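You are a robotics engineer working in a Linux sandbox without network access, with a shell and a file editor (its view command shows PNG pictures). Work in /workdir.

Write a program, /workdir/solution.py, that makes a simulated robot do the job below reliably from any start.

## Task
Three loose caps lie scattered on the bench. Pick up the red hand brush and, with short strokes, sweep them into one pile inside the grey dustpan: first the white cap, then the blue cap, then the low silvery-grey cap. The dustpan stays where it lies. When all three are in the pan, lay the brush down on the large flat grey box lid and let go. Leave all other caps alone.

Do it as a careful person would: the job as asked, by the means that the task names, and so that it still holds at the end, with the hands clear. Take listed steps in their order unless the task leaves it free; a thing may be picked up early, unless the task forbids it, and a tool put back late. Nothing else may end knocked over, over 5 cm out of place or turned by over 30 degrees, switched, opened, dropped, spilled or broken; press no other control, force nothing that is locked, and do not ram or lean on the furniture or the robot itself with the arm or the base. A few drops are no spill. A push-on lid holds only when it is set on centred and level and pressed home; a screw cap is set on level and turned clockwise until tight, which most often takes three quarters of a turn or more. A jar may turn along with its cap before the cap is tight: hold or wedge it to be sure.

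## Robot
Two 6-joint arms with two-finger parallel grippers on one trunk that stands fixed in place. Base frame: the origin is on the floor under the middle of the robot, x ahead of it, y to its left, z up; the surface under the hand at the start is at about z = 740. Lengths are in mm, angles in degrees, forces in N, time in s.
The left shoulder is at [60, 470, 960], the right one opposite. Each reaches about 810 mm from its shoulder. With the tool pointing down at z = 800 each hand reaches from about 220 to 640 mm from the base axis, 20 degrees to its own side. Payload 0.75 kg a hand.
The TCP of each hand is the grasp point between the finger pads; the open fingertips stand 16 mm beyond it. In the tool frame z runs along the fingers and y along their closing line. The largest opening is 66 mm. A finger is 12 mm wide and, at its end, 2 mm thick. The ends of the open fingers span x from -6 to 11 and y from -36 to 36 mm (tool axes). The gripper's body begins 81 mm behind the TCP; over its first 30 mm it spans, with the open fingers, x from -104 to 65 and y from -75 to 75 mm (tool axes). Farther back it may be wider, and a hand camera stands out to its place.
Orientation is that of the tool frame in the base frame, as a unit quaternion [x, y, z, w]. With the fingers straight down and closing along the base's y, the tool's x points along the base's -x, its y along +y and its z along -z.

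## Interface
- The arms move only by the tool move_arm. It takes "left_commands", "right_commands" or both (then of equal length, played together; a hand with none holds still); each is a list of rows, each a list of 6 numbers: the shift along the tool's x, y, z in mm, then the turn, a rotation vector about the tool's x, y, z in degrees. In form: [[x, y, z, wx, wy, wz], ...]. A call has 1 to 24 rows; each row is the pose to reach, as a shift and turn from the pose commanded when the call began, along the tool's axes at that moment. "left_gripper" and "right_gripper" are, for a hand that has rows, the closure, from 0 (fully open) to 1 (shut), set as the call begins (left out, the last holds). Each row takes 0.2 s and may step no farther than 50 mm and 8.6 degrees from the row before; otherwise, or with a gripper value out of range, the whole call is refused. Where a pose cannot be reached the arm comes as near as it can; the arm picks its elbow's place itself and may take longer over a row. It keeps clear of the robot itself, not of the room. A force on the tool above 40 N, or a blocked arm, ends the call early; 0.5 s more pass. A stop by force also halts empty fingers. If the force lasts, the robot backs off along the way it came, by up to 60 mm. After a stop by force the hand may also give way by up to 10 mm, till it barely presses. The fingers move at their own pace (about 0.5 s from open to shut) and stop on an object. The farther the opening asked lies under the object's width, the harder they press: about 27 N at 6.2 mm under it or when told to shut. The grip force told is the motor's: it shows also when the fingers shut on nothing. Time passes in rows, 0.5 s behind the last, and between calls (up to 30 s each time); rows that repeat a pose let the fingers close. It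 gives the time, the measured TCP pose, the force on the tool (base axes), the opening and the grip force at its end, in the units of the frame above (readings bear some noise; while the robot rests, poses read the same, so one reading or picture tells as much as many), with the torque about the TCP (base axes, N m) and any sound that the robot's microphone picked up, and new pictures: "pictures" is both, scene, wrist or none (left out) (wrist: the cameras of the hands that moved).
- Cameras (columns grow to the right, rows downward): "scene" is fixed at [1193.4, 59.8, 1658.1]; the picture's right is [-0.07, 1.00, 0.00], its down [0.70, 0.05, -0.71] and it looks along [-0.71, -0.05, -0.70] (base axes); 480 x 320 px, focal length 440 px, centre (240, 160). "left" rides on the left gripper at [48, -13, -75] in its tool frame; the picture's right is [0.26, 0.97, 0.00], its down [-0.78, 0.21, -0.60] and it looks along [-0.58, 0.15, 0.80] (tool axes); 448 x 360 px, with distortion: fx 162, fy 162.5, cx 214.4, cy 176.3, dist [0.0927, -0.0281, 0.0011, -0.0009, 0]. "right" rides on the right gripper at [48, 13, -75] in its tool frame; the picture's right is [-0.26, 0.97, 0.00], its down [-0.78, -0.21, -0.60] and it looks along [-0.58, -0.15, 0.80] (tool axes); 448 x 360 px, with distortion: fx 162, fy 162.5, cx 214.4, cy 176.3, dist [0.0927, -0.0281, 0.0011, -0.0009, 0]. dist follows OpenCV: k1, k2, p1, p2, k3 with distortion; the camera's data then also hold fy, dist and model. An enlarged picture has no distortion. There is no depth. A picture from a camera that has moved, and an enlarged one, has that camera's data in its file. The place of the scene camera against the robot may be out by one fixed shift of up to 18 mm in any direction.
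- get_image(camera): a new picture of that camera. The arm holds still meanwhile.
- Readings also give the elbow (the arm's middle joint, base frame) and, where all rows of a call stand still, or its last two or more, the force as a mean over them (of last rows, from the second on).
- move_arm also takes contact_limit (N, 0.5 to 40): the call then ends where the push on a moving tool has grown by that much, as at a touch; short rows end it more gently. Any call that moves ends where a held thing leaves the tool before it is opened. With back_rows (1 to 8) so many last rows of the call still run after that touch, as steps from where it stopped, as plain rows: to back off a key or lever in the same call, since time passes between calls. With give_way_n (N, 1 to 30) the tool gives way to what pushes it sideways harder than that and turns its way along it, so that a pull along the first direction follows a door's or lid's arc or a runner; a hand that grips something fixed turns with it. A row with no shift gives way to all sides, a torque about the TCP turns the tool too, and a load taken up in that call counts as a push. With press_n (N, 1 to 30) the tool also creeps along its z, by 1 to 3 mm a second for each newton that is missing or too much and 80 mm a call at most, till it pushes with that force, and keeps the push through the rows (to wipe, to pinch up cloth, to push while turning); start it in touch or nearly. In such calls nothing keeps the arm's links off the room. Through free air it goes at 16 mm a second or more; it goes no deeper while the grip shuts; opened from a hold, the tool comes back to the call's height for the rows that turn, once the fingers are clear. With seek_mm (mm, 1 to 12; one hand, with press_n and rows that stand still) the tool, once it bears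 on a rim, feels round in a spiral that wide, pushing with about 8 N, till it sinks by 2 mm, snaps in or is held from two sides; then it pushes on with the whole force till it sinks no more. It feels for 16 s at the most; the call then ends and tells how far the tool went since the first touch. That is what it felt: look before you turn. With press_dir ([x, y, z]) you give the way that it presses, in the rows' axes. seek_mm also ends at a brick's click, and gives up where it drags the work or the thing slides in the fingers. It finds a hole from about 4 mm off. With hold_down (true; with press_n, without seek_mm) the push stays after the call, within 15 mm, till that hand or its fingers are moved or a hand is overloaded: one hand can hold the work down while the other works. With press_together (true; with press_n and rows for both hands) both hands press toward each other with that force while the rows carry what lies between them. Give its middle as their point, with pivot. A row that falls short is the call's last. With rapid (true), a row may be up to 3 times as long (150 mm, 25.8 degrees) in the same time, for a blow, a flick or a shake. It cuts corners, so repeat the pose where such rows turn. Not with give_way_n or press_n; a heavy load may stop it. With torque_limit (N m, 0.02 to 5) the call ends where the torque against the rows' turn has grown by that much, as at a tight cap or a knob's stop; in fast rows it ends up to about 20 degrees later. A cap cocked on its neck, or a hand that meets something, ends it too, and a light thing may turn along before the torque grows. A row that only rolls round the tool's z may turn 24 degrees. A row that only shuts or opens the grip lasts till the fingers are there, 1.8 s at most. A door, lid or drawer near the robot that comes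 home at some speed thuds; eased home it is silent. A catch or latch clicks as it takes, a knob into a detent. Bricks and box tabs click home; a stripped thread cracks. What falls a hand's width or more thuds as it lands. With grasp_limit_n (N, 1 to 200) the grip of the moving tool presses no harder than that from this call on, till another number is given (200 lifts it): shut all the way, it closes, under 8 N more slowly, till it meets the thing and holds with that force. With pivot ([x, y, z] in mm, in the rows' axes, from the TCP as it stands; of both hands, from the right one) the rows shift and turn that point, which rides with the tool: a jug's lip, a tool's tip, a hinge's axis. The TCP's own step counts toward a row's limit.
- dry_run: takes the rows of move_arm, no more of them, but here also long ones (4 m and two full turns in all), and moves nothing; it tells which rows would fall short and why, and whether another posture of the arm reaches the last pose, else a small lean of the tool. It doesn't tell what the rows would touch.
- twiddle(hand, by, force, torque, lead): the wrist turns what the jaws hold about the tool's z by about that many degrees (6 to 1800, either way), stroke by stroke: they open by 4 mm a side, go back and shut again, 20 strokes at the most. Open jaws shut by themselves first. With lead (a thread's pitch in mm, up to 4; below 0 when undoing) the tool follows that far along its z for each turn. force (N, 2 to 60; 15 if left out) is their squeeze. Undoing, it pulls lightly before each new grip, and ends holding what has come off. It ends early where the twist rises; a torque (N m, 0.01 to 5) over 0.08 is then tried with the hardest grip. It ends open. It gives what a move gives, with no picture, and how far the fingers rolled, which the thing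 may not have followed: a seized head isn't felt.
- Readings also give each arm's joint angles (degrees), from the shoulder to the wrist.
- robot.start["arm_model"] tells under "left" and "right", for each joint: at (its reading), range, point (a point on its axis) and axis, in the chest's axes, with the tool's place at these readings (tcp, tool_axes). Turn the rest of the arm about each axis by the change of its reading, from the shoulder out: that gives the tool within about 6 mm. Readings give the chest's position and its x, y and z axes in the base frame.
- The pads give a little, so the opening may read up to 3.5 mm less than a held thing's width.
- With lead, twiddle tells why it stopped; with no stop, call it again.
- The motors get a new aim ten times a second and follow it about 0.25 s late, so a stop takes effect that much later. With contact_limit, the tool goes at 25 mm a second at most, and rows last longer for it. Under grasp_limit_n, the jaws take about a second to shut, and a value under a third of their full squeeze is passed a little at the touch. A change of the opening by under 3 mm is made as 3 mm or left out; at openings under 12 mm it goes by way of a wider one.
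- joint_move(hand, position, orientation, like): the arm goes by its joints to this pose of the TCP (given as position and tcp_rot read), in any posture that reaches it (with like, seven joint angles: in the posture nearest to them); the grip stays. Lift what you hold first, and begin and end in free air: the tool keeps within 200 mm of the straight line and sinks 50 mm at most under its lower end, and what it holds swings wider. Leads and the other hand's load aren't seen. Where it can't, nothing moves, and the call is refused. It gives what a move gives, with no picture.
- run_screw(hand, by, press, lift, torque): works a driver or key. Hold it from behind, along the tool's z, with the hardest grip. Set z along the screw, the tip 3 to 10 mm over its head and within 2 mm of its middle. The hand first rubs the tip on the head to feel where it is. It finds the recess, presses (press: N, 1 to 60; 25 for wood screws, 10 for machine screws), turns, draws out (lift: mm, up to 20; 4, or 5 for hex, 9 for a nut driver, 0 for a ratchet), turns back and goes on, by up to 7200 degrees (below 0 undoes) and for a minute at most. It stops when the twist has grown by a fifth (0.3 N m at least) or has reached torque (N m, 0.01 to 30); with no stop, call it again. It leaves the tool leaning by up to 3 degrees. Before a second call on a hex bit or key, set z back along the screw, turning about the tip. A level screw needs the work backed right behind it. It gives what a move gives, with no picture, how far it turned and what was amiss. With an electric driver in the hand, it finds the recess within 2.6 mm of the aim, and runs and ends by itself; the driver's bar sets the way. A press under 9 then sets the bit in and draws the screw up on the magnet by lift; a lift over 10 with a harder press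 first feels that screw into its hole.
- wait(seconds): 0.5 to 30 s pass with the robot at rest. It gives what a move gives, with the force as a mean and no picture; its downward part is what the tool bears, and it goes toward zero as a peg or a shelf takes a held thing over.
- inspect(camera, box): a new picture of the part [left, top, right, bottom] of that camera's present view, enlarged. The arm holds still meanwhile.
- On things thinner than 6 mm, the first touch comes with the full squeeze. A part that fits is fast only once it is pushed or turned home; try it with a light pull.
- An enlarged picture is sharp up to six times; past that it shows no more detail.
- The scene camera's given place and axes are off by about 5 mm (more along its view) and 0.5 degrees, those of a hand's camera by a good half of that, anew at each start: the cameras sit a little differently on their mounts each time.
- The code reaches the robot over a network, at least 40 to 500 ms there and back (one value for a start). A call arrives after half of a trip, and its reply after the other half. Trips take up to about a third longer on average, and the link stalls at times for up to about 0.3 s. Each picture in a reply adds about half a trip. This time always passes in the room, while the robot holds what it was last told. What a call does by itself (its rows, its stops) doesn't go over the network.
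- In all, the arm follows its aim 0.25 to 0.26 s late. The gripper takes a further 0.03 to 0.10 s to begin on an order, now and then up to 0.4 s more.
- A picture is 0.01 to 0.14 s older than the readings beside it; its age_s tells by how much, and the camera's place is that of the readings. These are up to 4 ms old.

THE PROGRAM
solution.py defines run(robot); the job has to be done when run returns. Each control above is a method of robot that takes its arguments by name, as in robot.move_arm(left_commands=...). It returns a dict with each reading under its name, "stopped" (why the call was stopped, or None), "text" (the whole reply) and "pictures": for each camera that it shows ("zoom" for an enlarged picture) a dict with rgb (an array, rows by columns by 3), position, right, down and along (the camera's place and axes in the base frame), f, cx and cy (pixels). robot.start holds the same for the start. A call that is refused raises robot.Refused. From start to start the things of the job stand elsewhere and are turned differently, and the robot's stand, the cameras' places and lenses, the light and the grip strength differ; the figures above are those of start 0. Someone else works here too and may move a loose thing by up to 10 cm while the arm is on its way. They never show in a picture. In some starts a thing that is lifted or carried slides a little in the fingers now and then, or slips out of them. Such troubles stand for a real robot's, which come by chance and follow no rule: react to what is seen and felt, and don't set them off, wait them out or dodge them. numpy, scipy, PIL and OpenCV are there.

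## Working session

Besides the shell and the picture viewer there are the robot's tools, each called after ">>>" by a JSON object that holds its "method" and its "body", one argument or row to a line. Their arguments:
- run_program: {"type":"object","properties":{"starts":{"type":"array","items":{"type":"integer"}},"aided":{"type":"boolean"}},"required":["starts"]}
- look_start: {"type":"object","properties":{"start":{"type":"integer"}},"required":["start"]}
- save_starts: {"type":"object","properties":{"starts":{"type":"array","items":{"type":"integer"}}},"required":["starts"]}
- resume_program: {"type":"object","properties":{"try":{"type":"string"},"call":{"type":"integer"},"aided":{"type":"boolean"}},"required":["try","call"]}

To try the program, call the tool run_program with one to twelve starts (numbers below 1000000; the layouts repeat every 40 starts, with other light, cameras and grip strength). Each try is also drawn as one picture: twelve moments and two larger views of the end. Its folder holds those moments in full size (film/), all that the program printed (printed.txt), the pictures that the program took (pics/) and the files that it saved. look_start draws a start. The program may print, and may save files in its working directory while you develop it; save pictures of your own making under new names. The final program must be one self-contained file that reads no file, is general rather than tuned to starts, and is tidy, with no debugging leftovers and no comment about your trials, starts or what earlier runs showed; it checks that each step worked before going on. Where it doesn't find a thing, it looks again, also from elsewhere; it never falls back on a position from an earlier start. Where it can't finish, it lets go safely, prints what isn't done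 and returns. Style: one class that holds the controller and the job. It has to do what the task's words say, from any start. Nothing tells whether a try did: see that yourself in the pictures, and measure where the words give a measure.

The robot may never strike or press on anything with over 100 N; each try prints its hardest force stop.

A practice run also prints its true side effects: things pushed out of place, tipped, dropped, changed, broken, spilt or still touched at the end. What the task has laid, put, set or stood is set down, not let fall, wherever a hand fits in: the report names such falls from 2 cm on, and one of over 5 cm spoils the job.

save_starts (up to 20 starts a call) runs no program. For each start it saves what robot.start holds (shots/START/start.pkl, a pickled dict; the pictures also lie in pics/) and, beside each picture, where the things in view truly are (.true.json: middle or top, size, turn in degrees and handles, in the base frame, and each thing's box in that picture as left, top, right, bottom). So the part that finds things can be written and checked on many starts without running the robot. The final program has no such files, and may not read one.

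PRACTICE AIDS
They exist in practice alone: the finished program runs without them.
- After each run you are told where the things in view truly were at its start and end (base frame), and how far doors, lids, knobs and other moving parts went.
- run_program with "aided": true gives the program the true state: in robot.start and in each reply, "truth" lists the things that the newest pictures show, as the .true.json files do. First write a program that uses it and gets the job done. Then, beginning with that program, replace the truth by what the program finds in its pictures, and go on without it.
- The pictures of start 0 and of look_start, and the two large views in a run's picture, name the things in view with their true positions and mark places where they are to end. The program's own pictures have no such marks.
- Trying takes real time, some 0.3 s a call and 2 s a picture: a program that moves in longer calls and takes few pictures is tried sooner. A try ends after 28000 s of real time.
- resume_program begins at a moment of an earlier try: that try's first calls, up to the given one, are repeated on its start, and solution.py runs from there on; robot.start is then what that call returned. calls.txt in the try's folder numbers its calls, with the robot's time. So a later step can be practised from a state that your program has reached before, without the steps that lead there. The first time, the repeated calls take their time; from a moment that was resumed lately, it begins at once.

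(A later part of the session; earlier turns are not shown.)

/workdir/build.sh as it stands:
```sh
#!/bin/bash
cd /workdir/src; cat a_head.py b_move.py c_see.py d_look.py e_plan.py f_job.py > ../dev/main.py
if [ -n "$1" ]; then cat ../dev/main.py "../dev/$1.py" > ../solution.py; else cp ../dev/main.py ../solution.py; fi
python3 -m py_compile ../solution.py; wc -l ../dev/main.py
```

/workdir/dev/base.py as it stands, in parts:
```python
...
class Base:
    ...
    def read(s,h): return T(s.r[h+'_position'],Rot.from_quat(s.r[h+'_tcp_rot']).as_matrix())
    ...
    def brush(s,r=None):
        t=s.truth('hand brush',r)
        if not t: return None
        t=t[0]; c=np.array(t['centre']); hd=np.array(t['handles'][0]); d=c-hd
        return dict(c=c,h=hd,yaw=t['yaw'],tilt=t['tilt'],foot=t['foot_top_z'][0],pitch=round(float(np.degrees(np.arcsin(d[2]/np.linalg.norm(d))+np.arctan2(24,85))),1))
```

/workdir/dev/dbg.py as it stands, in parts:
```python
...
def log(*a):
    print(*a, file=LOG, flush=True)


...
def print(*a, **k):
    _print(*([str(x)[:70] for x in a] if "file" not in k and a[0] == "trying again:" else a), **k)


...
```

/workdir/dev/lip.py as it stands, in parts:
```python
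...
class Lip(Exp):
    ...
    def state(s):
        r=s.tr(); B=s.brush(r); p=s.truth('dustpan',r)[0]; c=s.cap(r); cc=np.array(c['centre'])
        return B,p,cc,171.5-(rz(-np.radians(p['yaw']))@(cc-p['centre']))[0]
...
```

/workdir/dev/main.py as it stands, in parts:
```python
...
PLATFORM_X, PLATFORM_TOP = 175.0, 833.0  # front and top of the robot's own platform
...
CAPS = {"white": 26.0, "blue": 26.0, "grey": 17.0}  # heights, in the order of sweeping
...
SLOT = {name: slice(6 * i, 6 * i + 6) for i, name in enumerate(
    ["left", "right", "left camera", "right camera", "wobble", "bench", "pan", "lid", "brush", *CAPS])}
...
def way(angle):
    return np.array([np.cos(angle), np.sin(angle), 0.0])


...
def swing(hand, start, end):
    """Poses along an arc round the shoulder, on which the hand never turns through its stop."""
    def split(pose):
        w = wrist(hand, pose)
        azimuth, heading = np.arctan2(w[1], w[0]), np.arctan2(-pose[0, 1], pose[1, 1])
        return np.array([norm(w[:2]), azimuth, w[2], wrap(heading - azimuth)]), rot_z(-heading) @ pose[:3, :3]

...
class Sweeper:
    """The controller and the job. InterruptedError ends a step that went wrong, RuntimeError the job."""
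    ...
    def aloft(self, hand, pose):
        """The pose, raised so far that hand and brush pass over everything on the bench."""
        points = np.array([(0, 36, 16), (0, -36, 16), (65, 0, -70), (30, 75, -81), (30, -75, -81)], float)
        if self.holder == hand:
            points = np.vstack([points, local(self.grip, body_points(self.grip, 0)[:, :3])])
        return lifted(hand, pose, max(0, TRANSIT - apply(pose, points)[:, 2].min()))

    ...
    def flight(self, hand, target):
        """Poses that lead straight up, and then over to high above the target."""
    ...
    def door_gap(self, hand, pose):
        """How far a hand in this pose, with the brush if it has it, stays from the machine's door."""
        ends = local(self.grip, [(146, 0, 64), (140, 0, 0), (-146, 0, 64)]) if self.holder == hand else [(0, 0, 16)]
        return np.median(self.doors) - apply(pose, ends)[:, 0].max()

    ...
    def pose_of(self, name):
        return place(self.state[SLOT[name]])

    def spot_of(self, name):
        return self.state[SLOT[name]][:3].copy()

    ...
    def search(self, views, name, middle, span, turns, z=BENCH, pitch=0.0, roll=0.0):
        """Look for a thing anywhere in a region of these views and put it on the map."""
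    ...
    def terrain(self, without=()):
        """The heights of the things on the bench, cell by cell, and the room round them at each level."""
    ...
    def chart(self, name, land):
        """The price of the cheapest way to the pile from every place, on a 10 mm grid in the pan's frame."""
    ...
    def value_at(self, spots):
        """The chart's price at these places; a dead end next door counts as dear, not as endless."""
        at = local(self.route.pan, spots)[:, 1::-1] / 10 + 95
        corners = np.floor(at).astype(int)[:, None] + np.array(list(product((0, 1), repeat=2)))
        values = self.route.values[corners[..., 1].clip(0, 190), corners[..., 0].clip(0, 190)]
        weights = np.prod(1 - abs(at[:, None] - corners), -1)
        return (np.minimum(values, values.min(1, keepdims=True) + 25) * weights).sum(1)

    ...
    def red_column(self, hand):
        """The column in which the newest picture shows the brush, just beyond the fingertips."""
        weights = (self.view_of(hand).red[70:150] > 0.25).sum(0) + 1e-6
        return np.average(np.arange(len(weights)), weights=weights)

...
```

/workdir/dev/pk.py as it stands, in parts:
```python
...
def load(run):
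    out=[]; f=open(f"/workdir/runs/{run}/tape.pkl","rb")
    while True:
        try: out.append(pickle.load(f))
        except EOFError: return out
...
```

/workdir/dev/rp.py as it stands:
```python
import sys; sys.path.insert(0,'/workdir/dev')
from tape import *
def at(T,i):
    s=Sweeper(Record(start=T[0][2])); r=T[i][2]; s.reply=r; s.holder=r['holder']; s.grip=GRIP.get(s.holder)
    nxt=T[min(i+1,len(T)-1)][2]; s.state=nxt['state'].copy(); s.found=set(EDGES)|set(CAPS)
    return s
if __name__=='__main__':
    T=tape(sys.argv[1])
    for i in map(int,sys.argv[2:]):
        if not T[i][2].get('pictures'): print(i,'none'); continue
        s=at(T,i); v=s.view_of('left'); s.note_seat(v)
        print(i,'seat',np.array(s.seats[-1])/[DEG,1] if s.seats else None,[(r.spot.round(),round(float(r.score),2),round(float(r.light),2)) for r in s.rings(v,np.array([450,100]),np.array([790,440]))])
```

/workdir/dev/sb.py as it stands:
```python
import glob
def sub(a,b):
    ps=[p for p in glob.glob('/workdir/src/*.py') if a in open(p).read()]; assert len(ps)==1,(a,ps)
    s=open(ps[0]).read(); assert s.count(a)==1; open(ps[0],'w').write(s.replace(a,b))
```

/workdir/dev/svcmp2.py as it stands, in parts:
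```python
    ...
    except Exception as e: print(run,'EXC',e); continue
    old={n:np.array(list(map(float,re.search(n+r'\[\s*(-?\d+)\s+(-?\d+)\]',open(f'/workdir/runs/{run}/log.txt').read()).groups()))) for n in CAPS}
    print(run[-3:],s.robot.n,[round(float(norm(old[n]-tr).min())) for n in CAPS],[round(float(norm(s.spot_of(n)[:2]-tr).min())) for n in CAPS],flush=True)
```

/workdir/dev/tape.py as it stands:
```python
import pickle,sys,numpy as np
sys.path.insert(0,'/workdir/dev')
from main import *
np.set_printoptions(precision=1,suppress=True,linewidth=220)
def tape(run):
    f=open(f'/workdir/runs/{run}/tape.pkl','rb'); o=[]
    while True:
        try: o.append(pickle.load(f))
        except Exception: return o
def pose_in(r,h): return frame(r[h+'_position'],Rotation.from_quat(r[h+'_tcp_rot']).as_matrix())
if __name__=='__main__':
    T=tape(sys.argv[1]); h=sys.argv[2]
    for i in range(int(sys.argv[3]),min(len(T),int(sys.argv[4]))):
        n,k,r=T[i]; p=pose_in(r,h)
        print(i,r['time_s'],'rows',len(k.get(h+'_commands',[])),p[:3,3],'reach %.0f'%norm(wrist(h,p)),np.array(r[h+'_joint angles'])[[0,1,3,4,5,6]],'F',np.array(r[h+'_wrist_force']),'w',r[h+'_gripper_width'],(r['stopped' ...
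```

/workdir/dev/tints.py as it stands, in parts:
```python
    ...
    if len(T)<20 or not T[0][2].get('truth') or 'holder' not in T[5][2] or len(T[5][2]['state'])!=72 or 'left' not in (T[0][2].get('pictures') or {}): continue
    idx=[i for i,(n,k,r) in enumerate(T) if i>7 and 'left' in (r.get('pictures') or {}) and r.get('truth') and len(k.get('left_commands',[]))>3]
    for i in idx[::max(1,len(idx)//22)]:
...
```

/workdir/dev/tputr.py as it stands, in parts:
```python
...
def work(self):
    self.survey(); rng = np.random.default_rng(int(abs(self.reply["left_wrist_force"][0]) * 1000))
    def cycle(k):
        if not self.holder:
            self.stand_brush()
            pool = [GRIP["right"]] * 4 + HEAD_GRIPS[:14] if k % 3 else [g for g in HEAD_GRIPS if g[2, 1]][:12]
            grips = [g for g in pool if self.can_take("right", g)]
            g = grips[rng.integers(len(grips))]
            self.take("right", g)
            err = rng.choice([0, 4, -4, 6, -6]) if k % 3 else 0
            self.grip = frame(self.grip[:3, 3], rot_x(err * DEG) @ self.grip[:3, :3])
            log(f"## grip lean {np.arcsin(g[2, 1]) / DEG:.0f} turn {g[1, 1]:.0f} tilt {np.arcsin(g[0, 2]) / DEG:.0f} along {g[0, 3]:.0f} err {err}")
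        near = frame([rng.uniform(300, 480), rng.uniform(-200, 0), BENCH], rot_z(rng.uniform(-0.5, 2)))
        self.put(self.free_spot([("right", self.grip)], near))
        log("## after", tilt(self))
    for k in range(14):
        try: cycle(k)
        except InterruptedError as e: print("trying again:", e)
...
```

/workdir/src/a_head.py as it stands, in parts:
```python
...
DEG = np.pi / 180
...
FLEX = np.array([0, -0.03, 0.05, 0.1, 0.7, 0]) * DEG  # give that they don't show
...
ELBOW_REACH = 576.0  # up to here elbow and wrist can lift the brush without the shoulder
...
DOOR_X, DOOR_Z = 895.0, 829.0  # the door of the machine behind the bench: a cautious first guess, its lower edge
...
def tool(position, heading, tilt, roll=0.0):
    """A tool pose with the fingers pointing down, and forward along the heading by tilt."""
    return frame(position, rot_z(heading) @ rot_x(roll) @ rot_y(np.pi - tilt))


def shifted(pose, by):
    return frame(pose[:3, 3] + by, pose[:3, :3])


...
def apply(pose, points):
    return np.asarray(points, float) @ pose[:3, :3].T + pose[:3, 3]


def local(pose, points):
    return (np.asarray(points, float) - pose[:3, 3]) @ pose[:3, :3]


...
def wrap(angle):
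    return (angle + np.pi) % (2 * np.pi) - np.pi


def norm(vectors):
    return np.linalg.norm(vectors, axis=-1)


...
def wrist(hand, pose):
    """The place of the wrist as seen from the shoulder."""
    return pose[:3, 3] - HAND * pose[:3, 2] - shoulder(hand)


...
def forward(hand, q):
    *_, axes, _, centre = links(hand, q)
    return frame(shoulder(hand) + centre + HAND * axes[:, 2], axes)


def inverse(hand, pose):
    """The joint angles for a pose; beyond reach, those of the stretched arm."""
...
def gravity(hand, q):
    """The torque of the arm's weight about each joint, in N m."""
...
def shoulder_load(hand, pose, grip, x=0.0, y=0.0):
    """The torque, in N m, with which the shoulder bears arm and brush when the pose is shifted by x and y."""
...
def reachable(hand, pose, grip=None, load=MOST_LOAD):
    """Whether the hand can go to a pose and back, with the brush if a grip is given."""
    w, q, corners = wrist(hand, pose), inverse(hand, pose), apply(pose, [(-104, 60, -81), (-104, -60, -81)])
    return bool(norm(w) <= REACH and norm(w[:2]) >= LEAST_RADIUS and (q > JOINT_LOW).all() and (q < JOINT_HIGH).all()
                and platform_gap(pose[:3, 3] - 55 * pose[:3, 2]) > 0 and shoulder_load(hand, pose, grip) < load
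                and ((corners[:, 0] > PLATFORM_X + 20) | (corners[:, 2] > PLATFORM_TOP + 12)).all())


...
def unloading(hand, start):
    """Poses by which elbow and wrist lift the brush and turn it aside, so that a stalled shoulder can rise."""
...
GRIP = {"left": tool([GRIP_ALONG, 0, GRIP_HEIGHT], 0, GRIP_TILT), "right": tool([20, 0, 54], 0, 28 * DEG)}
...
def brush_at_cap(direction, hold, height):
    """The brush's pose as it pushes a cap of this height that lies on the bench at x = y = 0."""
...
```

```bash
cd /workdir/dev; python3 - <<'EOF'
from tape import *
G=GRIP['left']; Gi=np.linalg.inv(G)
for cap,d,hold in (((815,295),61,(1,25,3,14)),((800,300),76,(1,60,5.5,0)),((800,350),91,(1,60,3,-28)),((800,420),121,(1,128,18,0)),((790,470),136,(2,128,18,0)),((780,200),61,(1,116,14,0)),((760,330),100,(1,25,3,0))):
    h=np.array(hold)*[1,1,DEG,DEG]; p=shifted(brush_at_cap(d*DEG,h,26),[*cap,2])@G
    tips=np.array([apply(q@Gi,[(146,0,64),(140,0,0)]) for q in [p]+unloading('left',p)])
    print(cap,d,hold,'load %.1f reach %.0f'%(shoulder_load('left',p,G),norm(wrist('left',p))),(tips[...,0].max(1)-tips[0,:,0].max()).round().astype(int)[::2],tips[0,0].round(),tips[[4,8],1,2].round()-740)
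EOF
python3 - <<'EOF'
import sys; sys.path.insert(0,'/workdir/dev')
from rp import *
T=tape('081_start552')
for i in range(327,347):
    n,k,r=T[i]; p=pose_in(r,'right'); o=''
    if (r.get('pictures') or {}).get('right'): s=at(T,i); o='col %.0f'%s.red_column('right')
    print(i,'rows',len(k.get('right_commands',[])),p[:3,3],np.array(r['right_wrist_force']),r['right_gripper_width'],k.get('right_gripper'),o)
EOF
```

```text
(815, 295) 61 (1, 25, 3, 14) load 12.5 reach 573 [   0    4    8   23   35   -4  -60 -128 -205 -286] [896. 185. 806.] [ 33. 100.]
(800, 300) 76 (1, 60, 5.5, 0) load 12.0 reach 552 [   0   13   20   20   20   29   16  -18  -70 -136] [879. 238. 805.] [86. 86.]
(800, 350) 91 (1, 60, 3, -28) load 11.6 reach 525 [  0  30  43  43  43  51  46  24 -17 -73] [890. 326. 804.] [145. 145.]
(800, 420) 121 (1, 128, 18, 0) load 11.9 reach 584 [  0   0   0  32  57  36  12 -15 -44 -76] [832. 439. 809.] [ 10. 105.]
(790, 470) 136 (2, 128, 18, 0) load 12.2 reach 600 [  0   0   0  27  48  30  12  -7 -28 -49] [817. 444. 809.] [ 10. 105.]
(780, 200) 61 (1, 116, 14, 0) load 11.5 reach 544 [   0   13   16   16   16  -24  -77 -139 -206 -269] [800. 142. 802.] [106. 106.]
(760, 330) 100 (1, 25, 3, 0) load 12.2 reach 567 [   0    6   11   22   31   17   -6  -37  -75 -119] [890. 311. 805.] [47. 90.]
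327 rows 24 [ 499.5 -185.2  897.8] [-13.4  -8.5  -3. ] 35.4 None 
328 rows 2 [ 517.  -214.1  897.7] [-18.9 -11.5  -5.2] 35.6 None 
329 rows 5 [ 525.9 -212.6  836.9] [1.5 1.3 2.9] 35.4 None 
330 rows 3 [ 526.  -212.7  836.2] [1.4 1.7 2.7] 35.9 1.0 
331 rows 3 [ 528.5 -210.7  825.2] [-0.1 -3.4 11.4] 35.9 None 
332 rows 3 [ 531.2 -209.7  825. ] [-4.7 -4.6 12.2] 35.9 None 
333 rows 2 [ 531.3 -209.6  825.1] [5.1 2.  0.2] 35.9 None col 199
334 rows 3 [ 531.3 -209.5  825.2] [ 3.6  1.8 -0.9] 40.7 0.38030303030303036 
335 rows 3 [ 531.6 -209.3  825.4] [ 3.3  1.8 -0.6] 65.8 0.0 col 132
336 rows 3 [ 526.3 -209.6  827.2] [20.8 10.3 -4. ] 65.8 None 
337 rows 3 [ 525.8 -209.3  826.8] [19.9 11.4 -4.2] 40.7 0.38030303030303036 
338 rows 3 [ 525.  -209.4  827.5] [-1.6 -2.5 -5.8] 65.8 0.0 col 124
339 rows 3 [ 519.7 -209.7  828.5] [20.8 10.8 -2.9] 65.8 None 
340 rows 3 [ 519.4 -209.7  828.6] [19.1 10.6 -4.4] 40.7 0.38030303030303036 
341 rows 3 [ 519.  -209.5  828.5] [19.2 10.6 -3.1] 65.8 0.0 col 116
342 rows 3 [ 513.3 -210.6  830. ] [19.4 11.3 -3.5] 65.8 None 
343 rows 3 [ 513.5 -210.1  830.1] [17.8  9.2 -3.1] 40.7 0.38030303030303036 
344 rows 3 [ 513.2 -210.2  830.5] [ 2.7  0.4 -5.3] 65.8 0.0 col 109
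345 rows 6 [ 510.4 -211.7  862.8] [-15.8  -9.4  -0.8] 65.8 None 
346 rows 16 [ 466.7 -284.3  969.7] [13.3  4.6  0.1] 65.8 None col 158
```

```bash
cd /workdir/dev; cat > /tmp/e1.py <<'EOF'
from sb import sub
sub('''        path = first + lift + [self.aloft(hand, pose) for pose in swing(hand, top, end)]
        return [shifted(pose, [min(0, self.door_gap(hand, pose) - 28), 0, 0]) for pose in path]
''','''        path = lift + [self.aloft(hand, pose) for pose in swing(hand, top, end)]
        return first + [shifted(pose, [min(0, self.door_gap(hand, pose) - 28), 0, 0]) for pose in path]
''')
sub('''            room = np.minimum(x + np.float32((points[:, 0] - body[:, 3])[high].min() - PLATFORM_X - 4),
                              3 * (np.float32(self.door_gap(hand, pose) - 18) - x))
''','''            door = np.float32(self.door_gap(hand, pose)) - x
            room = np.minimum(x + np.float32((points[:, 0] - body[:, 3])[high].min() - PLATFORM_X - 4), 3 * (door - 24))
''')
sub('''            by_elbow = outward * np.minimum(''','''            by_elbow = (outward & (door > 45)) * np.minimum(''')
EOF
PYTHONPATH=. python3 /tmp/e1.py; cd ..; ./build.sh dbg; awk 'length>120' src/*.py; cd dev; cat > feas.py <<'EOF'
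import sys,json,glob,re,pickle
from main import *
np.set_printoptions(precision=1,suppress=True)
TRUE={**{n:898 for n in (3,8,11,17,18,20,21,32,35,36,39)},**{n:998 for n in (0,1,7,14,23,24,6)}}
for n in map(int,sys.argv[1:]):
    t=json.load(open(f'/workdir/shots/{n}/pics/000_scene.true.json')); t=t if isinstance(t,list) else t['things']
    g=lambda k:[x for x in t if x['name']==k]
    pan=g('dustpan')[0]; lid=g('packing box lid')[0]; caps=sorted(g('ribbed cap'),key=lambda x:-x['centre'][0])+g('short-shot cap')
    logs=[f for f in sorted(glob.glob('/workdir/runs/0[678]*/log.txt')) if int(f.split('start')[1].split('/')[0])%40==n]
    b=[re.search(r'bench\[\s*(\d+)\s+(\d+)',open(f).read()) for f in logs]; b=[x for x in b if x]
    b=list(map(float,b[-1].groups())); o=[]
    for door in (2000,TRUE.get(n,948),TRUE.get(n,948)-20,895):
        s=Sweeper(Record(start=pickle.load(open(f'/workdir/shots/{n}/start.pkl','rb')))); a=pan['yaw']*DEG; s.doors=[door]
        s.state[SLOT['pan']]=[*(np.array(pan['centre'])+171.5*way(a))[:2],740,a+np.pi,0,0]
        s.state[SLOT['lid']]=[*lid['centre'][:2],740,lid['yaw']*DEG,0,0]; s.state[SLOT['bench']]=[*b,740,0,0,0]
        for k,c in zip(CAPS,caps): s.state[SLOT[k]]=[*c['centre'][:2],740,0,0,0]
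        s.swept=['white']; s.state[SLOT['white']][:2]=apply(s.pose_of('pan'),(140,0,0))[:2]
        s.route=s.chart('blue',s.terrain(['blue'])); o.append(s.value_at(np.array([s.spot_of('blue')]))[0])
    print(n,np.array(o),flush=True)
EOF
export OMP_NUM_THREADS=1; (python3 feas.py 4 18 37 5 7 > /tmp/a0 2>&1 & python3 feas.py 6 15 35 32 17 > /tmp/a1 2>&1; wait); cat /tmp/a0 /tmp/a1
```

```text
1802 ../dev/main.py
4 [47. 47. 47. 47.]
18 [44.9 44.9 44.9 44.9]
37 [53.4 53.4 53.4 53.4]
5 [32.1 32.1 32.1 32.1]
7 [21.2 21.2 21.2 21.2]
6 [20. 20. 20. 20.]
15 [22.7 22.7 22.7 22.7]
35 [22.9 22.9 22.9 22.9]
32 [16. 16. 16. 16.]
17 [39.9 39.9 39.9 39.9]
```

```bash
cd /workdir/dev; cat > /tmp/e1.py <<'EOF'
from sb import sub
sub('''    def door_gap(self, hand, pose):
        """How far a hand in this pose, with the brush if it has it, stays from the machine's door."""
        ends = local(self.grip, [(146, 0, 64), (140, 0, 0), (-146, 0, 64)]) if self.holder == hand else [(0, 0, 16)]
''','''    def door_gap(self, pose, grip):
        """How far a hand in this pose, with the brush if a grip is given, stays from the machine's door."""
        ends = [(0, 0, 16)] if grip is None else local(grip, [(146, 0, 64), (140, 0, 0), (-146, 0, 64)])
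''')
sub("self.door_gap(hand, pose) - 28), 0, 0])","self.door_gap(pose, self.held(hand)) - 28), 0, 0])")
sub("door = np.float32(self.door_gap(hand, pose)) - x","door = np.float32(self.door_gap(pose, grip)) - x")
sub("if not reachable(hand, pose, self.grip if holding else None) or self.door_gap(hand, pose) < 28:","if not reachable(hand, pose, self.held(hand)) or self.door_gap(pose, self.held(hand)) < 28:")
sub("shoulder_load(hand, pose, self.grip if self.holder == hand else None)","shoulder_load(hand, pose, self.held(hand))")
sub('''    def pose(self, hand):''','''    def held(self, hand):
        """The hand's grip on the brush, if it has the brush."""
        return self.grip if self.holder == hand else None

    def pose(self, hand):''')
EOF
PYTHONPATH=. python3 /tmp/e1.py; cd ..; ./build.sh dbg; awk 'length>120' src/*.py; cd dev; export OMP_NUM_THREADS=1; (python3 feas.py 4 18 37 5 7 > /tmp/a0 2>&1 & python3 feas.py 6 15 35 32 17 > /tmp/a1 2>&1; wait); cat /tmp/a0 /tmp/a1; for r in ../runs/081*; do echo -n "$(( ${r##*start} % 40 )): $(grep -o 'door [0-9]*' $r/log.txt | uniq | awk '{printf "%s ",$2}' | cut -c1-48) | "; done
```

```text
1806 ../dev/main.py
4 [  47.    53.8   57.1 1000. ]
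18 [44.9 44.9 46.2 45.2]
37 [53.4 53.4 53.4 56.5]
5 [32.1 32.1 32.1 32.1]
7 [21.2 21.2 21.2 21.2]
6 [20. 20. 20. 20.]
15 [22.7 22.7 22.7 22.7]
35 [22.9 22.9 22.9 22.9]
32 [16. 16. 16. 16.]
17 [39.9 39.9 39.9 39.9]
32: 895 897 899 900 901  | 36: 895 893 895  | 4: 916 937 933  | 5: 911 918 925 933 940 942 943 942 941 942 941 942  | 6: 895 937 979 980 981  | 7: 895 942 989 996 1003 1004 1005 1007 1009 1010 10 | 8: 894 893 894 895  | 9: 895 917 939 940 941 945 949 946 949 950 949 950  | 12: 903 911 923 935 936 937 939 941 939  | 15: 895 921 947 950 949 950 951 952  | 17: 895 889 893 891 890 891 890 889 890 891 890 891  | 18: 895 894 895 894 893 894 895 896 897  | 
```

```bash
cd /workdir/dev; cat > /tmp/e1.py <<'EOF'
from sb import sub
sub("self.doors = [DOOR_X] * 2  #","self.doors = [DOOR_X]  #")
EOF
PYTHONPATH=. python3 /tmp/e1.py; cd ..; ./build.sh dbg
```

```text
1806 ../dev/main.py
```

>>> {"method": "run_program", "body": {
  "starts": [564,604,644,684,592,597]
}}

```text
start 564: the program ran to its end; ended at 1340 s after 503 calls; force stops 0; side effects: none; picture: runs/082_start564/film.png
truly, at the start (base frame, mm): hand brush middle [379.0, -182.0, 779.0], turned 100.0 degrees; ribbed cap middle [526.0, -41.0, 753.0], turned 153.0 degrees; dustpan middle [573.0, 293.0, 772.0], turned 62.0 degrees; ribbed cap middle [400.0, 10.0, 753.0], turned -90.0 degrees; short-shot cap middle [264.0, 94.0, 748.0], turned 130.0 degrees; packing box lid middle [567.0, -292.0, 749.0], turned 87.0 degrees; left bench drawer middle [333.0, 150.0, 616.0], slid to 0.0 (shut 0.0, open 360.0)
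truly, at the end (base frame, mm): hand brush middle [568.0, -282.0, 797.0], turned 103.0 degrees; ribbed cap middle [578.0, 311.0, 757.0], turned 95.0 degrees; dustpan middle [567.0, 287.0, 772.0], turned 60.0 degrees; ribbed cap middle [636.0, 320.0, 757.0], turned -156.0 degrees; short-shot cap middle [605.0, 368.0, 753.0], turned 99.0 degrees; packing box lid middle [567.0, -292.0, 749.0], turned 87.0 degrees; marker pen middle [490.0, -650.0, 749.0], turned -70.0 degrees; sponge middle [590.0, -640.0, 756.0]
truly, parts that move: left bench drawer slides from 0 (shut) to 360 (open) mm: 0 at the start, 0 to 0 on the way, 0 at the end; mould cleaner spray button slides from 0 (shut) to 3 (open) mm: -0 at the start, -0 to -0 on the way, -0 at the end; mould release spray button slides from 0 (shut) to 3 (open) mm: -0 at the start, -0 to -0 on the way, -0 at the end; rust guard spray button slides from 0 (shut) to 3 (open) mm: -0 at the start, -0 to -0 on the way, -0 at the end; power off button slides from 0 (shut) to 3 (open) mm: -0 at the start, -0 to -0 on the way, -0 at the end
calls 503 swept 3 laid True wall 1205

start 604: the program ran to its end; ended at 768 s after 224 calls; force stops 2, the hardest at 40 N; side effects: none; picture: runs/082_start604/film.png
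truly, at the start (base frame, mm): hand brush middle [379.0, -182.0, 779.0], turned 100.0 degrees; ribbed cap middle [526.0, -41.0, 753.0], turned 153.0 degrees; dustpan middle [573.0, 293.0, 772.0], turned 62.0 degrees; ribbed cap middle [400.0, 10.0, 753.0], turned -90.0 degrees; short-shot cap middle [264.0, 94.0, 748.0], turned 130.0 degrees; packing box lid middle [567.0, -292.0, 749.0], turned 87.0 degrees
truly, at the end (base frame, mm): hand brush middle [564.0, -285.0, 797.0], turned 103.0 degrees; ribbed cap middle [584.0, 315.0, 757.0], turned 103.0 degrees; dustpan middle [569.0, 289.0, 772.0], turned 61.0 degrees; ribbed cap middle [647.0, 307.0, 757.0], turned -89.0 degrees; short-shot cap middle [621.0, 358.0, 753.0], turned 107.0 degrees; packing box lid middle [567.0, -292.0, 749.0], turned 87.0 degrees; marker pen middle [490.0, -650.0, 749.0], turned -70.0 degrees; sponge middle [590.0, -640.0, 756.0]
truly, parts that move: right bench drawer slides from 0 (shut) to 360 (open) mm: 0 at the start, 0 to 0 on the way, 0 at the end; mould cleaner spray button slides from 0 (shut) to 3 (open) mm: -0 at the start, -0 to -0 on the way, -0 at the end; mould release spray button slides from 0 (shut) to 3 (open) mm: -0 at the start, -0 to -0 on the way, -0 at the end; rust guard spray button slides from 0 (shut) to 3 (open) mm: -0 at the start, -0 to -0 on the way, -0 at the end
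trying again: stopped in row 11 (left hand): the force on the tool passed its limit 
trying again: stopped in row 13 (left hand): the force on the tool passed its limit 
calls 224 swept 3 laid True wall 761

start 644: the program ran to its end; ended at 771 s after 234 calls; force stops 5, the hardest at 47 N; side effects: none; picture: runs/082_start644/film.png
truly, at the start (base frame, mm): hand brush middle [379.0, -182.0, 779.0], turned 100.0 degrees; ribbed cap middle [526.0, -41.0, 753.0], turned 153.0 degrees; dustpan middle [573.0, 293.0, 772.0], turned 62.0 degrees; ribbed cap middle [400.0, 10.0, 753.0], turned -90.0 degrees; short-shot cap middle [264.0, 94.0, 748.0], turned 130.0 degrees; packing box lid middle [567.0, -292.0, 749.0], turned 87.0 degrees
truly, at the end (base frame, mm): hand brush middle [562.0, -282.0, 797.0], turned 104.0 degrees; ribbed cap middle [574.0, 312.0, 757.0], turned 153.0 degrees; dustpan middle [572.0, 293.0, 772.0], turned 62.0 degrees; ribbed cap middle [634.0, 329.0, 757.0], turned -86.0 degrees; short-shot cap middle [582.0, 369.0, 752.0], turned 78.0 degrees; packing box lid middle [567.0, -292.0, 749.0], turned 87.0 degrees; marker pen middle [490.0, -650.0, 749.0], turned -70.0 degrees; sponge middle [590.0, -640.0, 756.0]
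truly, parts that move: mould cleaner spray button slides from 0 (shut) to 3 (open) mm: -0 at the start, -0 to -0 on the way, -0 at the end; rust guard spray button slides from 0 (shut) to 3 (open) mm: -0 at the start, -0 to -0 on the way, -0 at the end; power off button slides from 0 (shut) to 3 (open) mm: -0 at the start, -0 to -0 on the way, -0 at the end
trying again: stopped in row 11 (left hand): the force on the tool passed its limit 
trying again: stopped in row 13 (left hand): the force on the tool passed its limit 
trying again: stopped in row 10 (left hand): the force on the tool passed its limit 
trying again: stopped in row 11 (left hand): the arm was blocked; the commanded pose
trying again: stopped in row 7 (left hand): the force on the tool passed its limit a
trying again: stopped in row 7 (left hand): the force on the tool passed its limit a
calls 234 swept 3 laid True wall 792

start 684: the program ran to its end; ended at 778 s after 227 calls; force stops 1, the hardest at 40 N; side effects: none; picture: runs/082_start684/film.png
truly, at the start (base frame, mm): hand brush middle [379.0, -182.0, 779.0], turned 100.0 degrees; ribbed cap middle [526.0, -41.0, 753.0], turned 153.0 degrees; dustpan middle [573.0, 293.0, 772.0], turned 62.0 degrees; ribbed cap middle [400.0, 10.0, 753.0], turned -90.0 degrees; short-shot cap middle [264.0, 94.0, 748.0], turned 130.0 degrees; packing box lid middle [567.0, -292.0, 749.0], turned 87.0 degrees
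truly, at the end (base frame, mm): hand brush middle [564.0, -284.0, 797.0], turned 103.0 degrees; ribbed cap middle [582.0, 321.0, 757.0], turned 129.0 degrees; dustpan middle [572.0, 293.0, 772.0], turned 62.0 degrees; ribbed cap middle [644.0, 320.0, 757.0], turned -125.0 degrees; short-shot cap middle [613.0, 369.0, 753.0], turned 99.0 degrees; packing box lid middle [567.0, -292.0, 749.0], turned 87.0 degrees; marker pen middle [490.0, -650.0, 749.0], turned -70.0 degrees; sponge middle [590.0, -640.0, 756.0]
truly, parts that move: mould cleaner spray button slides from 0 (shut) to 3 (open) mm: -0 at the start, -0 to -0 on the way, -0 at the end; mould release spray button slides from 0 (shut) to 3 (open) mm: -0 at the start, -0 to -0 on the way, -0 at the end; rust guard spray button slides from 0 (shut) to 3 (open) mm: -0 at the start, -0 to -0 on the way, -0 at the end
trying again: stopped in row 12 (left hand): the force on the tool passed its limit 
calls 227 swept 3 laid True wall 778

start 592: the program ran to its end; ended at 704 s after 255 calls; force stops 0; side effects: none; picture: runs/082_start592/film.png
truly, at the start (base frame, mm): hand brush middle [350.0, -178.0, 770.0], turned -116.0 degrees; ribbed cap middle [575.0, -25.0, 753.0], turned -38.0 degrees; dustpan middle [442.0, 395.0, 772.0], turned -16.0 degrees; ribbed cap middle [359.0, 72.0, 753.0], turned -126.0 degrees; short-shot cap middle [229.0, 154.0, 748.0], turned -159.0 degrees; packing box lid middle [540.0, -240.0, 749.0], turned -90.0 degrees
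truly, at the end (base frame, mm): hand brush middle [521.0, -251.0, 797.0], turned 101.0 degrees; ribbed cap middle [467.0, 378.0, 757.0], turned 36.0 degrees; dustpan middle [441.0, 395.0, 772.0], turned -16.0 degrees; ribbed cap middle [500.0, 428.0, 757.0], turned -156.0 degrees; short-shot cap middle [524.0, 376.0, 753.0], turned -159.0 degrees; packing box lid middle [540.0, -240.0, 749.0], turned -90.0 degrees; marker pen middle [440.0, -600.0, 749.0], turned -70.0 degrees; sponge middle [540.0, -590.0, 756.0]
truly, parts that move: mould release spray button slides from 0 (shut) to 3 (open) mm: -0 at the start, -0 to -0 on the way, -0 at the end; mould cleaner spray button slides from 0 (shut) to 3 (open) mm: -0 at the start, -0 to -0 on the way, -0 at the end; power on button slides from 0 (shut) to 3 (open) mm: -0 at the start, -0 to -0 on the way, -0 at the end
trying again: a pose was out of reach
trying again: the brush left the hand
trying again: stopped in row 1 (right hand): the held thing left the tool; the comma
calls 255 swept 3 laid True wall 665

start 597: the program ran to its end; ended at 898 s after 251 calls; force stops 2, the hardest at 40 N; side effects: none; picture: runs/082_start597/film.png
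truly, at the start (base frame, mm): hand brush middle [289.0, -409.0, 779.0], turned 80.0 degrees; ribbed cap middle [619.0, -124.0, 753.0], turned -173.0 degrees; dustpan middle [526.0, 182.0, 772.0], turned 44.0 degrees; ribbed cap middle [402.0, -101.0, 753.0], turned -125.0 degrees; short-shot cap middle [263.0, -11.0, 748.0], turned -112.0 degrees; packing box lid middle [548.0, -408.0, 749.0], turned -90.0 degrees
truly, at the end (base frame, mm): hand brush middle [546.0, -406.0, 797.0], turned 105.0 degrees; ribbed cap middle [547.0, 202.0, 757.0], turned -161.0 degrees; dustpan middle [526.0, 182.0, 772.0], turned 44.0 degrees; ribbed cap middle [604.0, 187.0, 757.0], turned -126.0 degrees; short-shot cap middle [588.0, 242.0, 753.0], turned -146.0 degrees; packing box lid middle [548.0, -408.0, 749.0], turned -90.0 degrees; marker pen middle [490.0, -750.0, 749.0], turned -70.0 degrees
truly, parts that move: mould cleaner spray button slides from 0 (shut) to 3 (open) mm: -0 at the start, -0 to -0 on the way, -0 at the end; mould release spray button slides from 0 (shut) to 3 (open) mm: -0 at the start, -0 to -0 on the way, -0 at the end; rust guard spray button slides from 0 (shut) to 3 (open) mm: -0 at the start, -0 to -0 on the way, -0 at the end
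trying again: stopped in row 13 (left hand): the force on the tool passed its limit 
trying again: stopped in row 18 (left hand): the force on the tool passed its limit 
calls 251 swept 3 laid True wall 849
```

```bash
cd /workdir/dev; cat > stopx.py <<'EOF'
from tape import *
import re
for run in sys.argv[1:]:
    T=tape(run); L=open(f'/workdir/runs/{run}/log.txt').read()
    for i,(n,k,r) in enumerate(T):
        if i and r['stopped'] and 'left_commands' in k and 'held thing' not in r['stopped']:
            before=L[:L.index(f'STOPPED {i} ')]; after=L[len(before):].split('\n')[1]
            o=[]
            for rr in (T[i-1][2],r):
                p=pose_in(rr,'left'); q=inverse('left',p); tr=forward('left',q+rr['state'][:6]+FLEX*gravity('left',q))
                o+=[apply(tr@np.linalg.inv(GRIP['left']),(146,0,64)).round(),'r%.0f L%.1f'%(norm(wrist('left',p)),shoulder_load('left',p,GRIP['left'])),(q/DEG).round()[[1,2,4]]]
            print(run[-3:],i,r['stopped'][11:17],'of',len(k['left_commands']),*o,'F',np.round(r['left_wrist_force']),re.findall(r'door \d+',before)[-1],after.split('] ')[1][:12])
EOF
python3 stopx.py 082_start604 082_start644 082_start684 082_start597
```

```text
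604 51 row 11 of 24 [848. 121. 802.] r569 L12.2 [56. 52. 42.] [870.  89. 889.] r583 L12.6 [56. 43. 42.] F [ 4. -1.  0.] door 943 look raised 
604 55 row 13 of 21 [858. 134. 907.] r589 L12.3 [53. 38. 59.] [873. 153. 797.] r580 L12.5 [60. 45. 45.] F [-10.   5.   1.] door 945 sweep_stroke
644 113 row 11 of 24 [859. 154. 809.] r560 L12.1 [54. 56. 37.] [880. 141. 888.] r583 L12.4 [55. 43. 47.] F [12. -3.  2.] door 939 look raised 
644 172 row 13 of 24 [903. 290. 796.] r564 L12.2 [56. 54. 39.] [941. 357. 877.] r581 L12.5 [55. 44. 42.] F [-25.   3.  -3.] door 939 look raised 
644 175 row 10 of 24 [941. 356. 877.] r581 L12.5 [56. 44. 42.] [961. 363. 925.] r580 L12.6 [56. 45. 32.] F [-7. -0. -1.] door 939 look raised 
644 176 row 11 of 24 [961. 363. 925.] r580 L12.6 [56. 45. 32.] [955. 363. 940.] r576 L12.6 [57. 47. 26.] F [-23.   8.   1.] door 939 look raised 
644 177 row 7  of 24 [955. 363. 940.] r576 L12.6 [57. 47. 26.] [954. 364. 944.] r580 L12.7 [57. 45. 28.] F [-10.   2.  -1.] door 939 look raised 
644 178 row 7  of 24 [954. 364. 944.] r580 L12.7 [57. 45. 28.] [954. 364. 939.] r582 L12.7 [58. 44. 30.] F [10. -5. -3.] door 939 look raised 
684 121 row 12 of 22 [865. 317. 892.] r589 L11.9 [49. 39. 70.] [877. 326. 787.] r584 L12.2 [57. 42. 60.] F [-35.   3.  -1.] door 939 sweep_stroke
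597 182 row 13 of 13 [766.  10. 911.] r568 L11.8 [45. 52. 49.] [800.  29. 797.] r578 L12.5 [60. 46. 43.] F [-21.   9.  -1.] door 939 sweep_stroke
597 187 row 18 of 18 [787.   5. 901.] r569 L12.0 [49. 52. 46.] [870. 105. 792.] r582 L12.7 [63. 44. 36.] F [-25.  12.   0.] door 940 sweep_stroke
```

```bash
cd /workdir/dev; cat > /tmp/e1.py <<'EOF'
from sb import sub
sub('def unloading(hand, start):','def unloading(hand, start, rise):')
sub('pitch = max(0, 75 - path[-1][2, 3] + start[2, 3]) / 3.8 * DEG','pitch = max(0, rise - path[-1][2, 3] + start[2, 3]) / 3.8 * DEG')
sub('''    aside = wrap(np.arctan2(-axes[0, 1], axes[1, 1]) - np.arctan2(w[1], w[0]))
''','''    heading = np.arctan2(-axes[0, 1], axes[1, 1])
    aside = wrap(heading - np.arctan2(w[1], w[0]))
    goal = np.copysign(80 * DEG, aside + heading)  # away from the machine ahead, unless that is much farther
''')
sub('np.linspace(0, np.copysign(80 * DEG, aside) - aside, 11)[1:]]','np.linspace(0, goal - aside, 11)[1:]]')
sub('''        first = unloading(hand, start) if heavy and norm(wrist(hand, start)) < ELBOW_REACH + 14 else []
''','''        rise = min(75, self.aloft(hand, start)[2, 3] - start[2, 3] - 25)
        first = unloading(hand, start, rise) if heavy and norm(wrist(hand, start)) < ELBOW_REACH + 14 else []
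''')
sub("(outward & (door > 45))","(outward & (door > 52))")
EOF
PYTHONPATH=. python3 /tmp/e1.py; cd ..; ./build.sh dbg; awk 'length>120' src/*.py; cd dev; export OMP_NUM_THREADS=1; (python3 feas.py 4 18 > /tmp/a0 2>&1 & python3 feas.py 37 5 > /tmp/a1 2>&1; wait); cat /tmp/a0 /tmp/a1; python3 - <<'EOF'
from rp import *
for run,I in (('082_start644',(171,172,175)),('082_start604',(50,51,55)),('081_start564',(65,))):
  T=tape(run)
  for i in I:
    s=at(T,i); s.doors=[939]; P=s.flight('left',tool((560,400,950),0,40*DEG)); G=np.linalg.inv(GRIP['left'])
    tips=np.array([apply(p@G,(140,0,0)) for p in [s.pose('left')]+P])
    print(i,'x',tips[:22:2,0].round(),'z',tips[:22:2,2].round()-740,'L',np.array([shoulder_load('left',p,GRIP['left']) for p in P[:22:4]]))
EOF
grep -B4 -A3 "reach\|left the" ../runs/082_start592/log.txt | cut -c1-130 | head -24
```

```text
1809 ../dev/main.py
4 [  46.8   54.8   58.5 1000. ]
18 [44.9 44.9 46.2 45.2]
37 [53.5 53.5 53.6 56.5]
5 [32.1 32.1 32.1 32.1]
171 x [887. 895. 900. 912. 924. 886. 826. 750. 663. 574. 564.] z [ -5.  22.  49.  63.  77.  77.  77.  77.  77.  77. 141.] L [12.3 12.5 12.5 12.1 11.5 10.9]
172 x [934. 935. 935. 937. 939. 937. 919. 887. 841. 785. 776.] z [ 75.  76.  78.  81.  84.  84.  84.  84.  84.  84. 148.] L [12.5 12.5 12.5 12.3 12.  11.4]
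175 x [965. 966. 967. 967. 967. 961. 938. 901. 851. 790. 781.] z [123. 127. 130. 130. 130. 130. 130. 130. 130. 130. 194.] L [12.7 12.7 12.7 12.4 12.  11.4]
50 x [836. 841. 845. 861. 876. 829. 767. 695. 617. 537. 529.] z [ -1.  19.  41.  63.  86.  86.  86.  86.  86.  86. 150.] L [12.3 12.5 12.6 12.3 11.8 11.2]
51 x [867. 867. 867. 868. 869. 821. 760. 690. 614. 538. 529.] z [ 84.  84.  84.  86.  88.  88.  88.  88.  88.  88. 152.] L [12.6 12.6 12.6 12.3 11.8 11.2]
55 x [860. 861. 862. 895. 922. 879. 807. 713. 606. 496. 492.] z [ -6.  -2.   2.  49. 100. 100. 100. 100. 100. 100. 164.] L [12.5 12.6 12.8 12.6 12.  11.5]
65 x [892. 898. 903. 915. 925. 886. 831. 764. 687. 607. 601.] z [  4.  23.  43.  68.  94.  94.  94.  94.  94.  94. 158.] L [12.5 12.7 12.8 12.5 12.1 11.6]
[105 319s] look left {'pan': True, 'bench': None, 'lid': None}
[105 319s] track_caps ['blue']
[105 319s] find_cap blue[582  96] pan[608 345]/164 door 899 age 0 seat 5/6 w 21.4 OFF along -5 side 3
[105 319s] next_stroke blue at [-42.8 245.8] dir 59 turn -105 L 120.0 hold [ 1. 25.  3.  0.]  price 12.3
[108 328s] sweep_stroke raised a pose was out of reach
[119 346s] put brush[600  80]/-30/r0/z0
[120 349s] look left {'pan': True, 'bench': None, 'lid': True}
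[120 349s] check_brush left True brush[605  79]/-30/r0/z-1
--
[242 668s] look right {'pan': True, 'bench': True, 'lid': True}
[242 668s] check_brush right True brush[382 -17]/14/r0/z-2
[249 681s] take right w 35.5 seat 0/0
   STOPPED 250 stopped in row 24 (right hand): the held thing lef
[250 688s] put raised the brush left the hand
   STOPPED 251 stopped in row 1 (right hand): the held thing left
[251 689s] look raised stopped in row 1 (right hand): the held 
[251 689s] find_brush raised stopped in row 1 (right hand): the held 
```

```bash
cd /workdir && ls && cat build.sh && wc -l src/*.py && awk 'length>120' src/*.py | wc -l && ls runs | tail -5
```

```text
__pycache__
build.sh
dev
pics
runs
shots
solution.py
src
src_051
src_053
src_056
src_062
src_065
src_076
src_078
start0
#!/bin/bash
cd /workdir/src; cat a_head.py b_move.py c_see.py d_look.py e_plan.py f_job.py > ../dev/main.py
if [ -n "$1" ]; then cat ../dev/main.py "../dev/$1.py" > ../solution.py; else cp ../dev/main.py ../solution.py; fi
python3 -m py_compile ../solution.py; wc -l ../dev/main.py
  498 src/a_head.py
  170 src/b_move.py
  258 src/c_see.py
  253 src/d_look.py
  228 src/e_plan.py
  402 src/f_job.py
 1809 total
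0
082_start592
082_start597
082_start604
082_start644
082_start684
```

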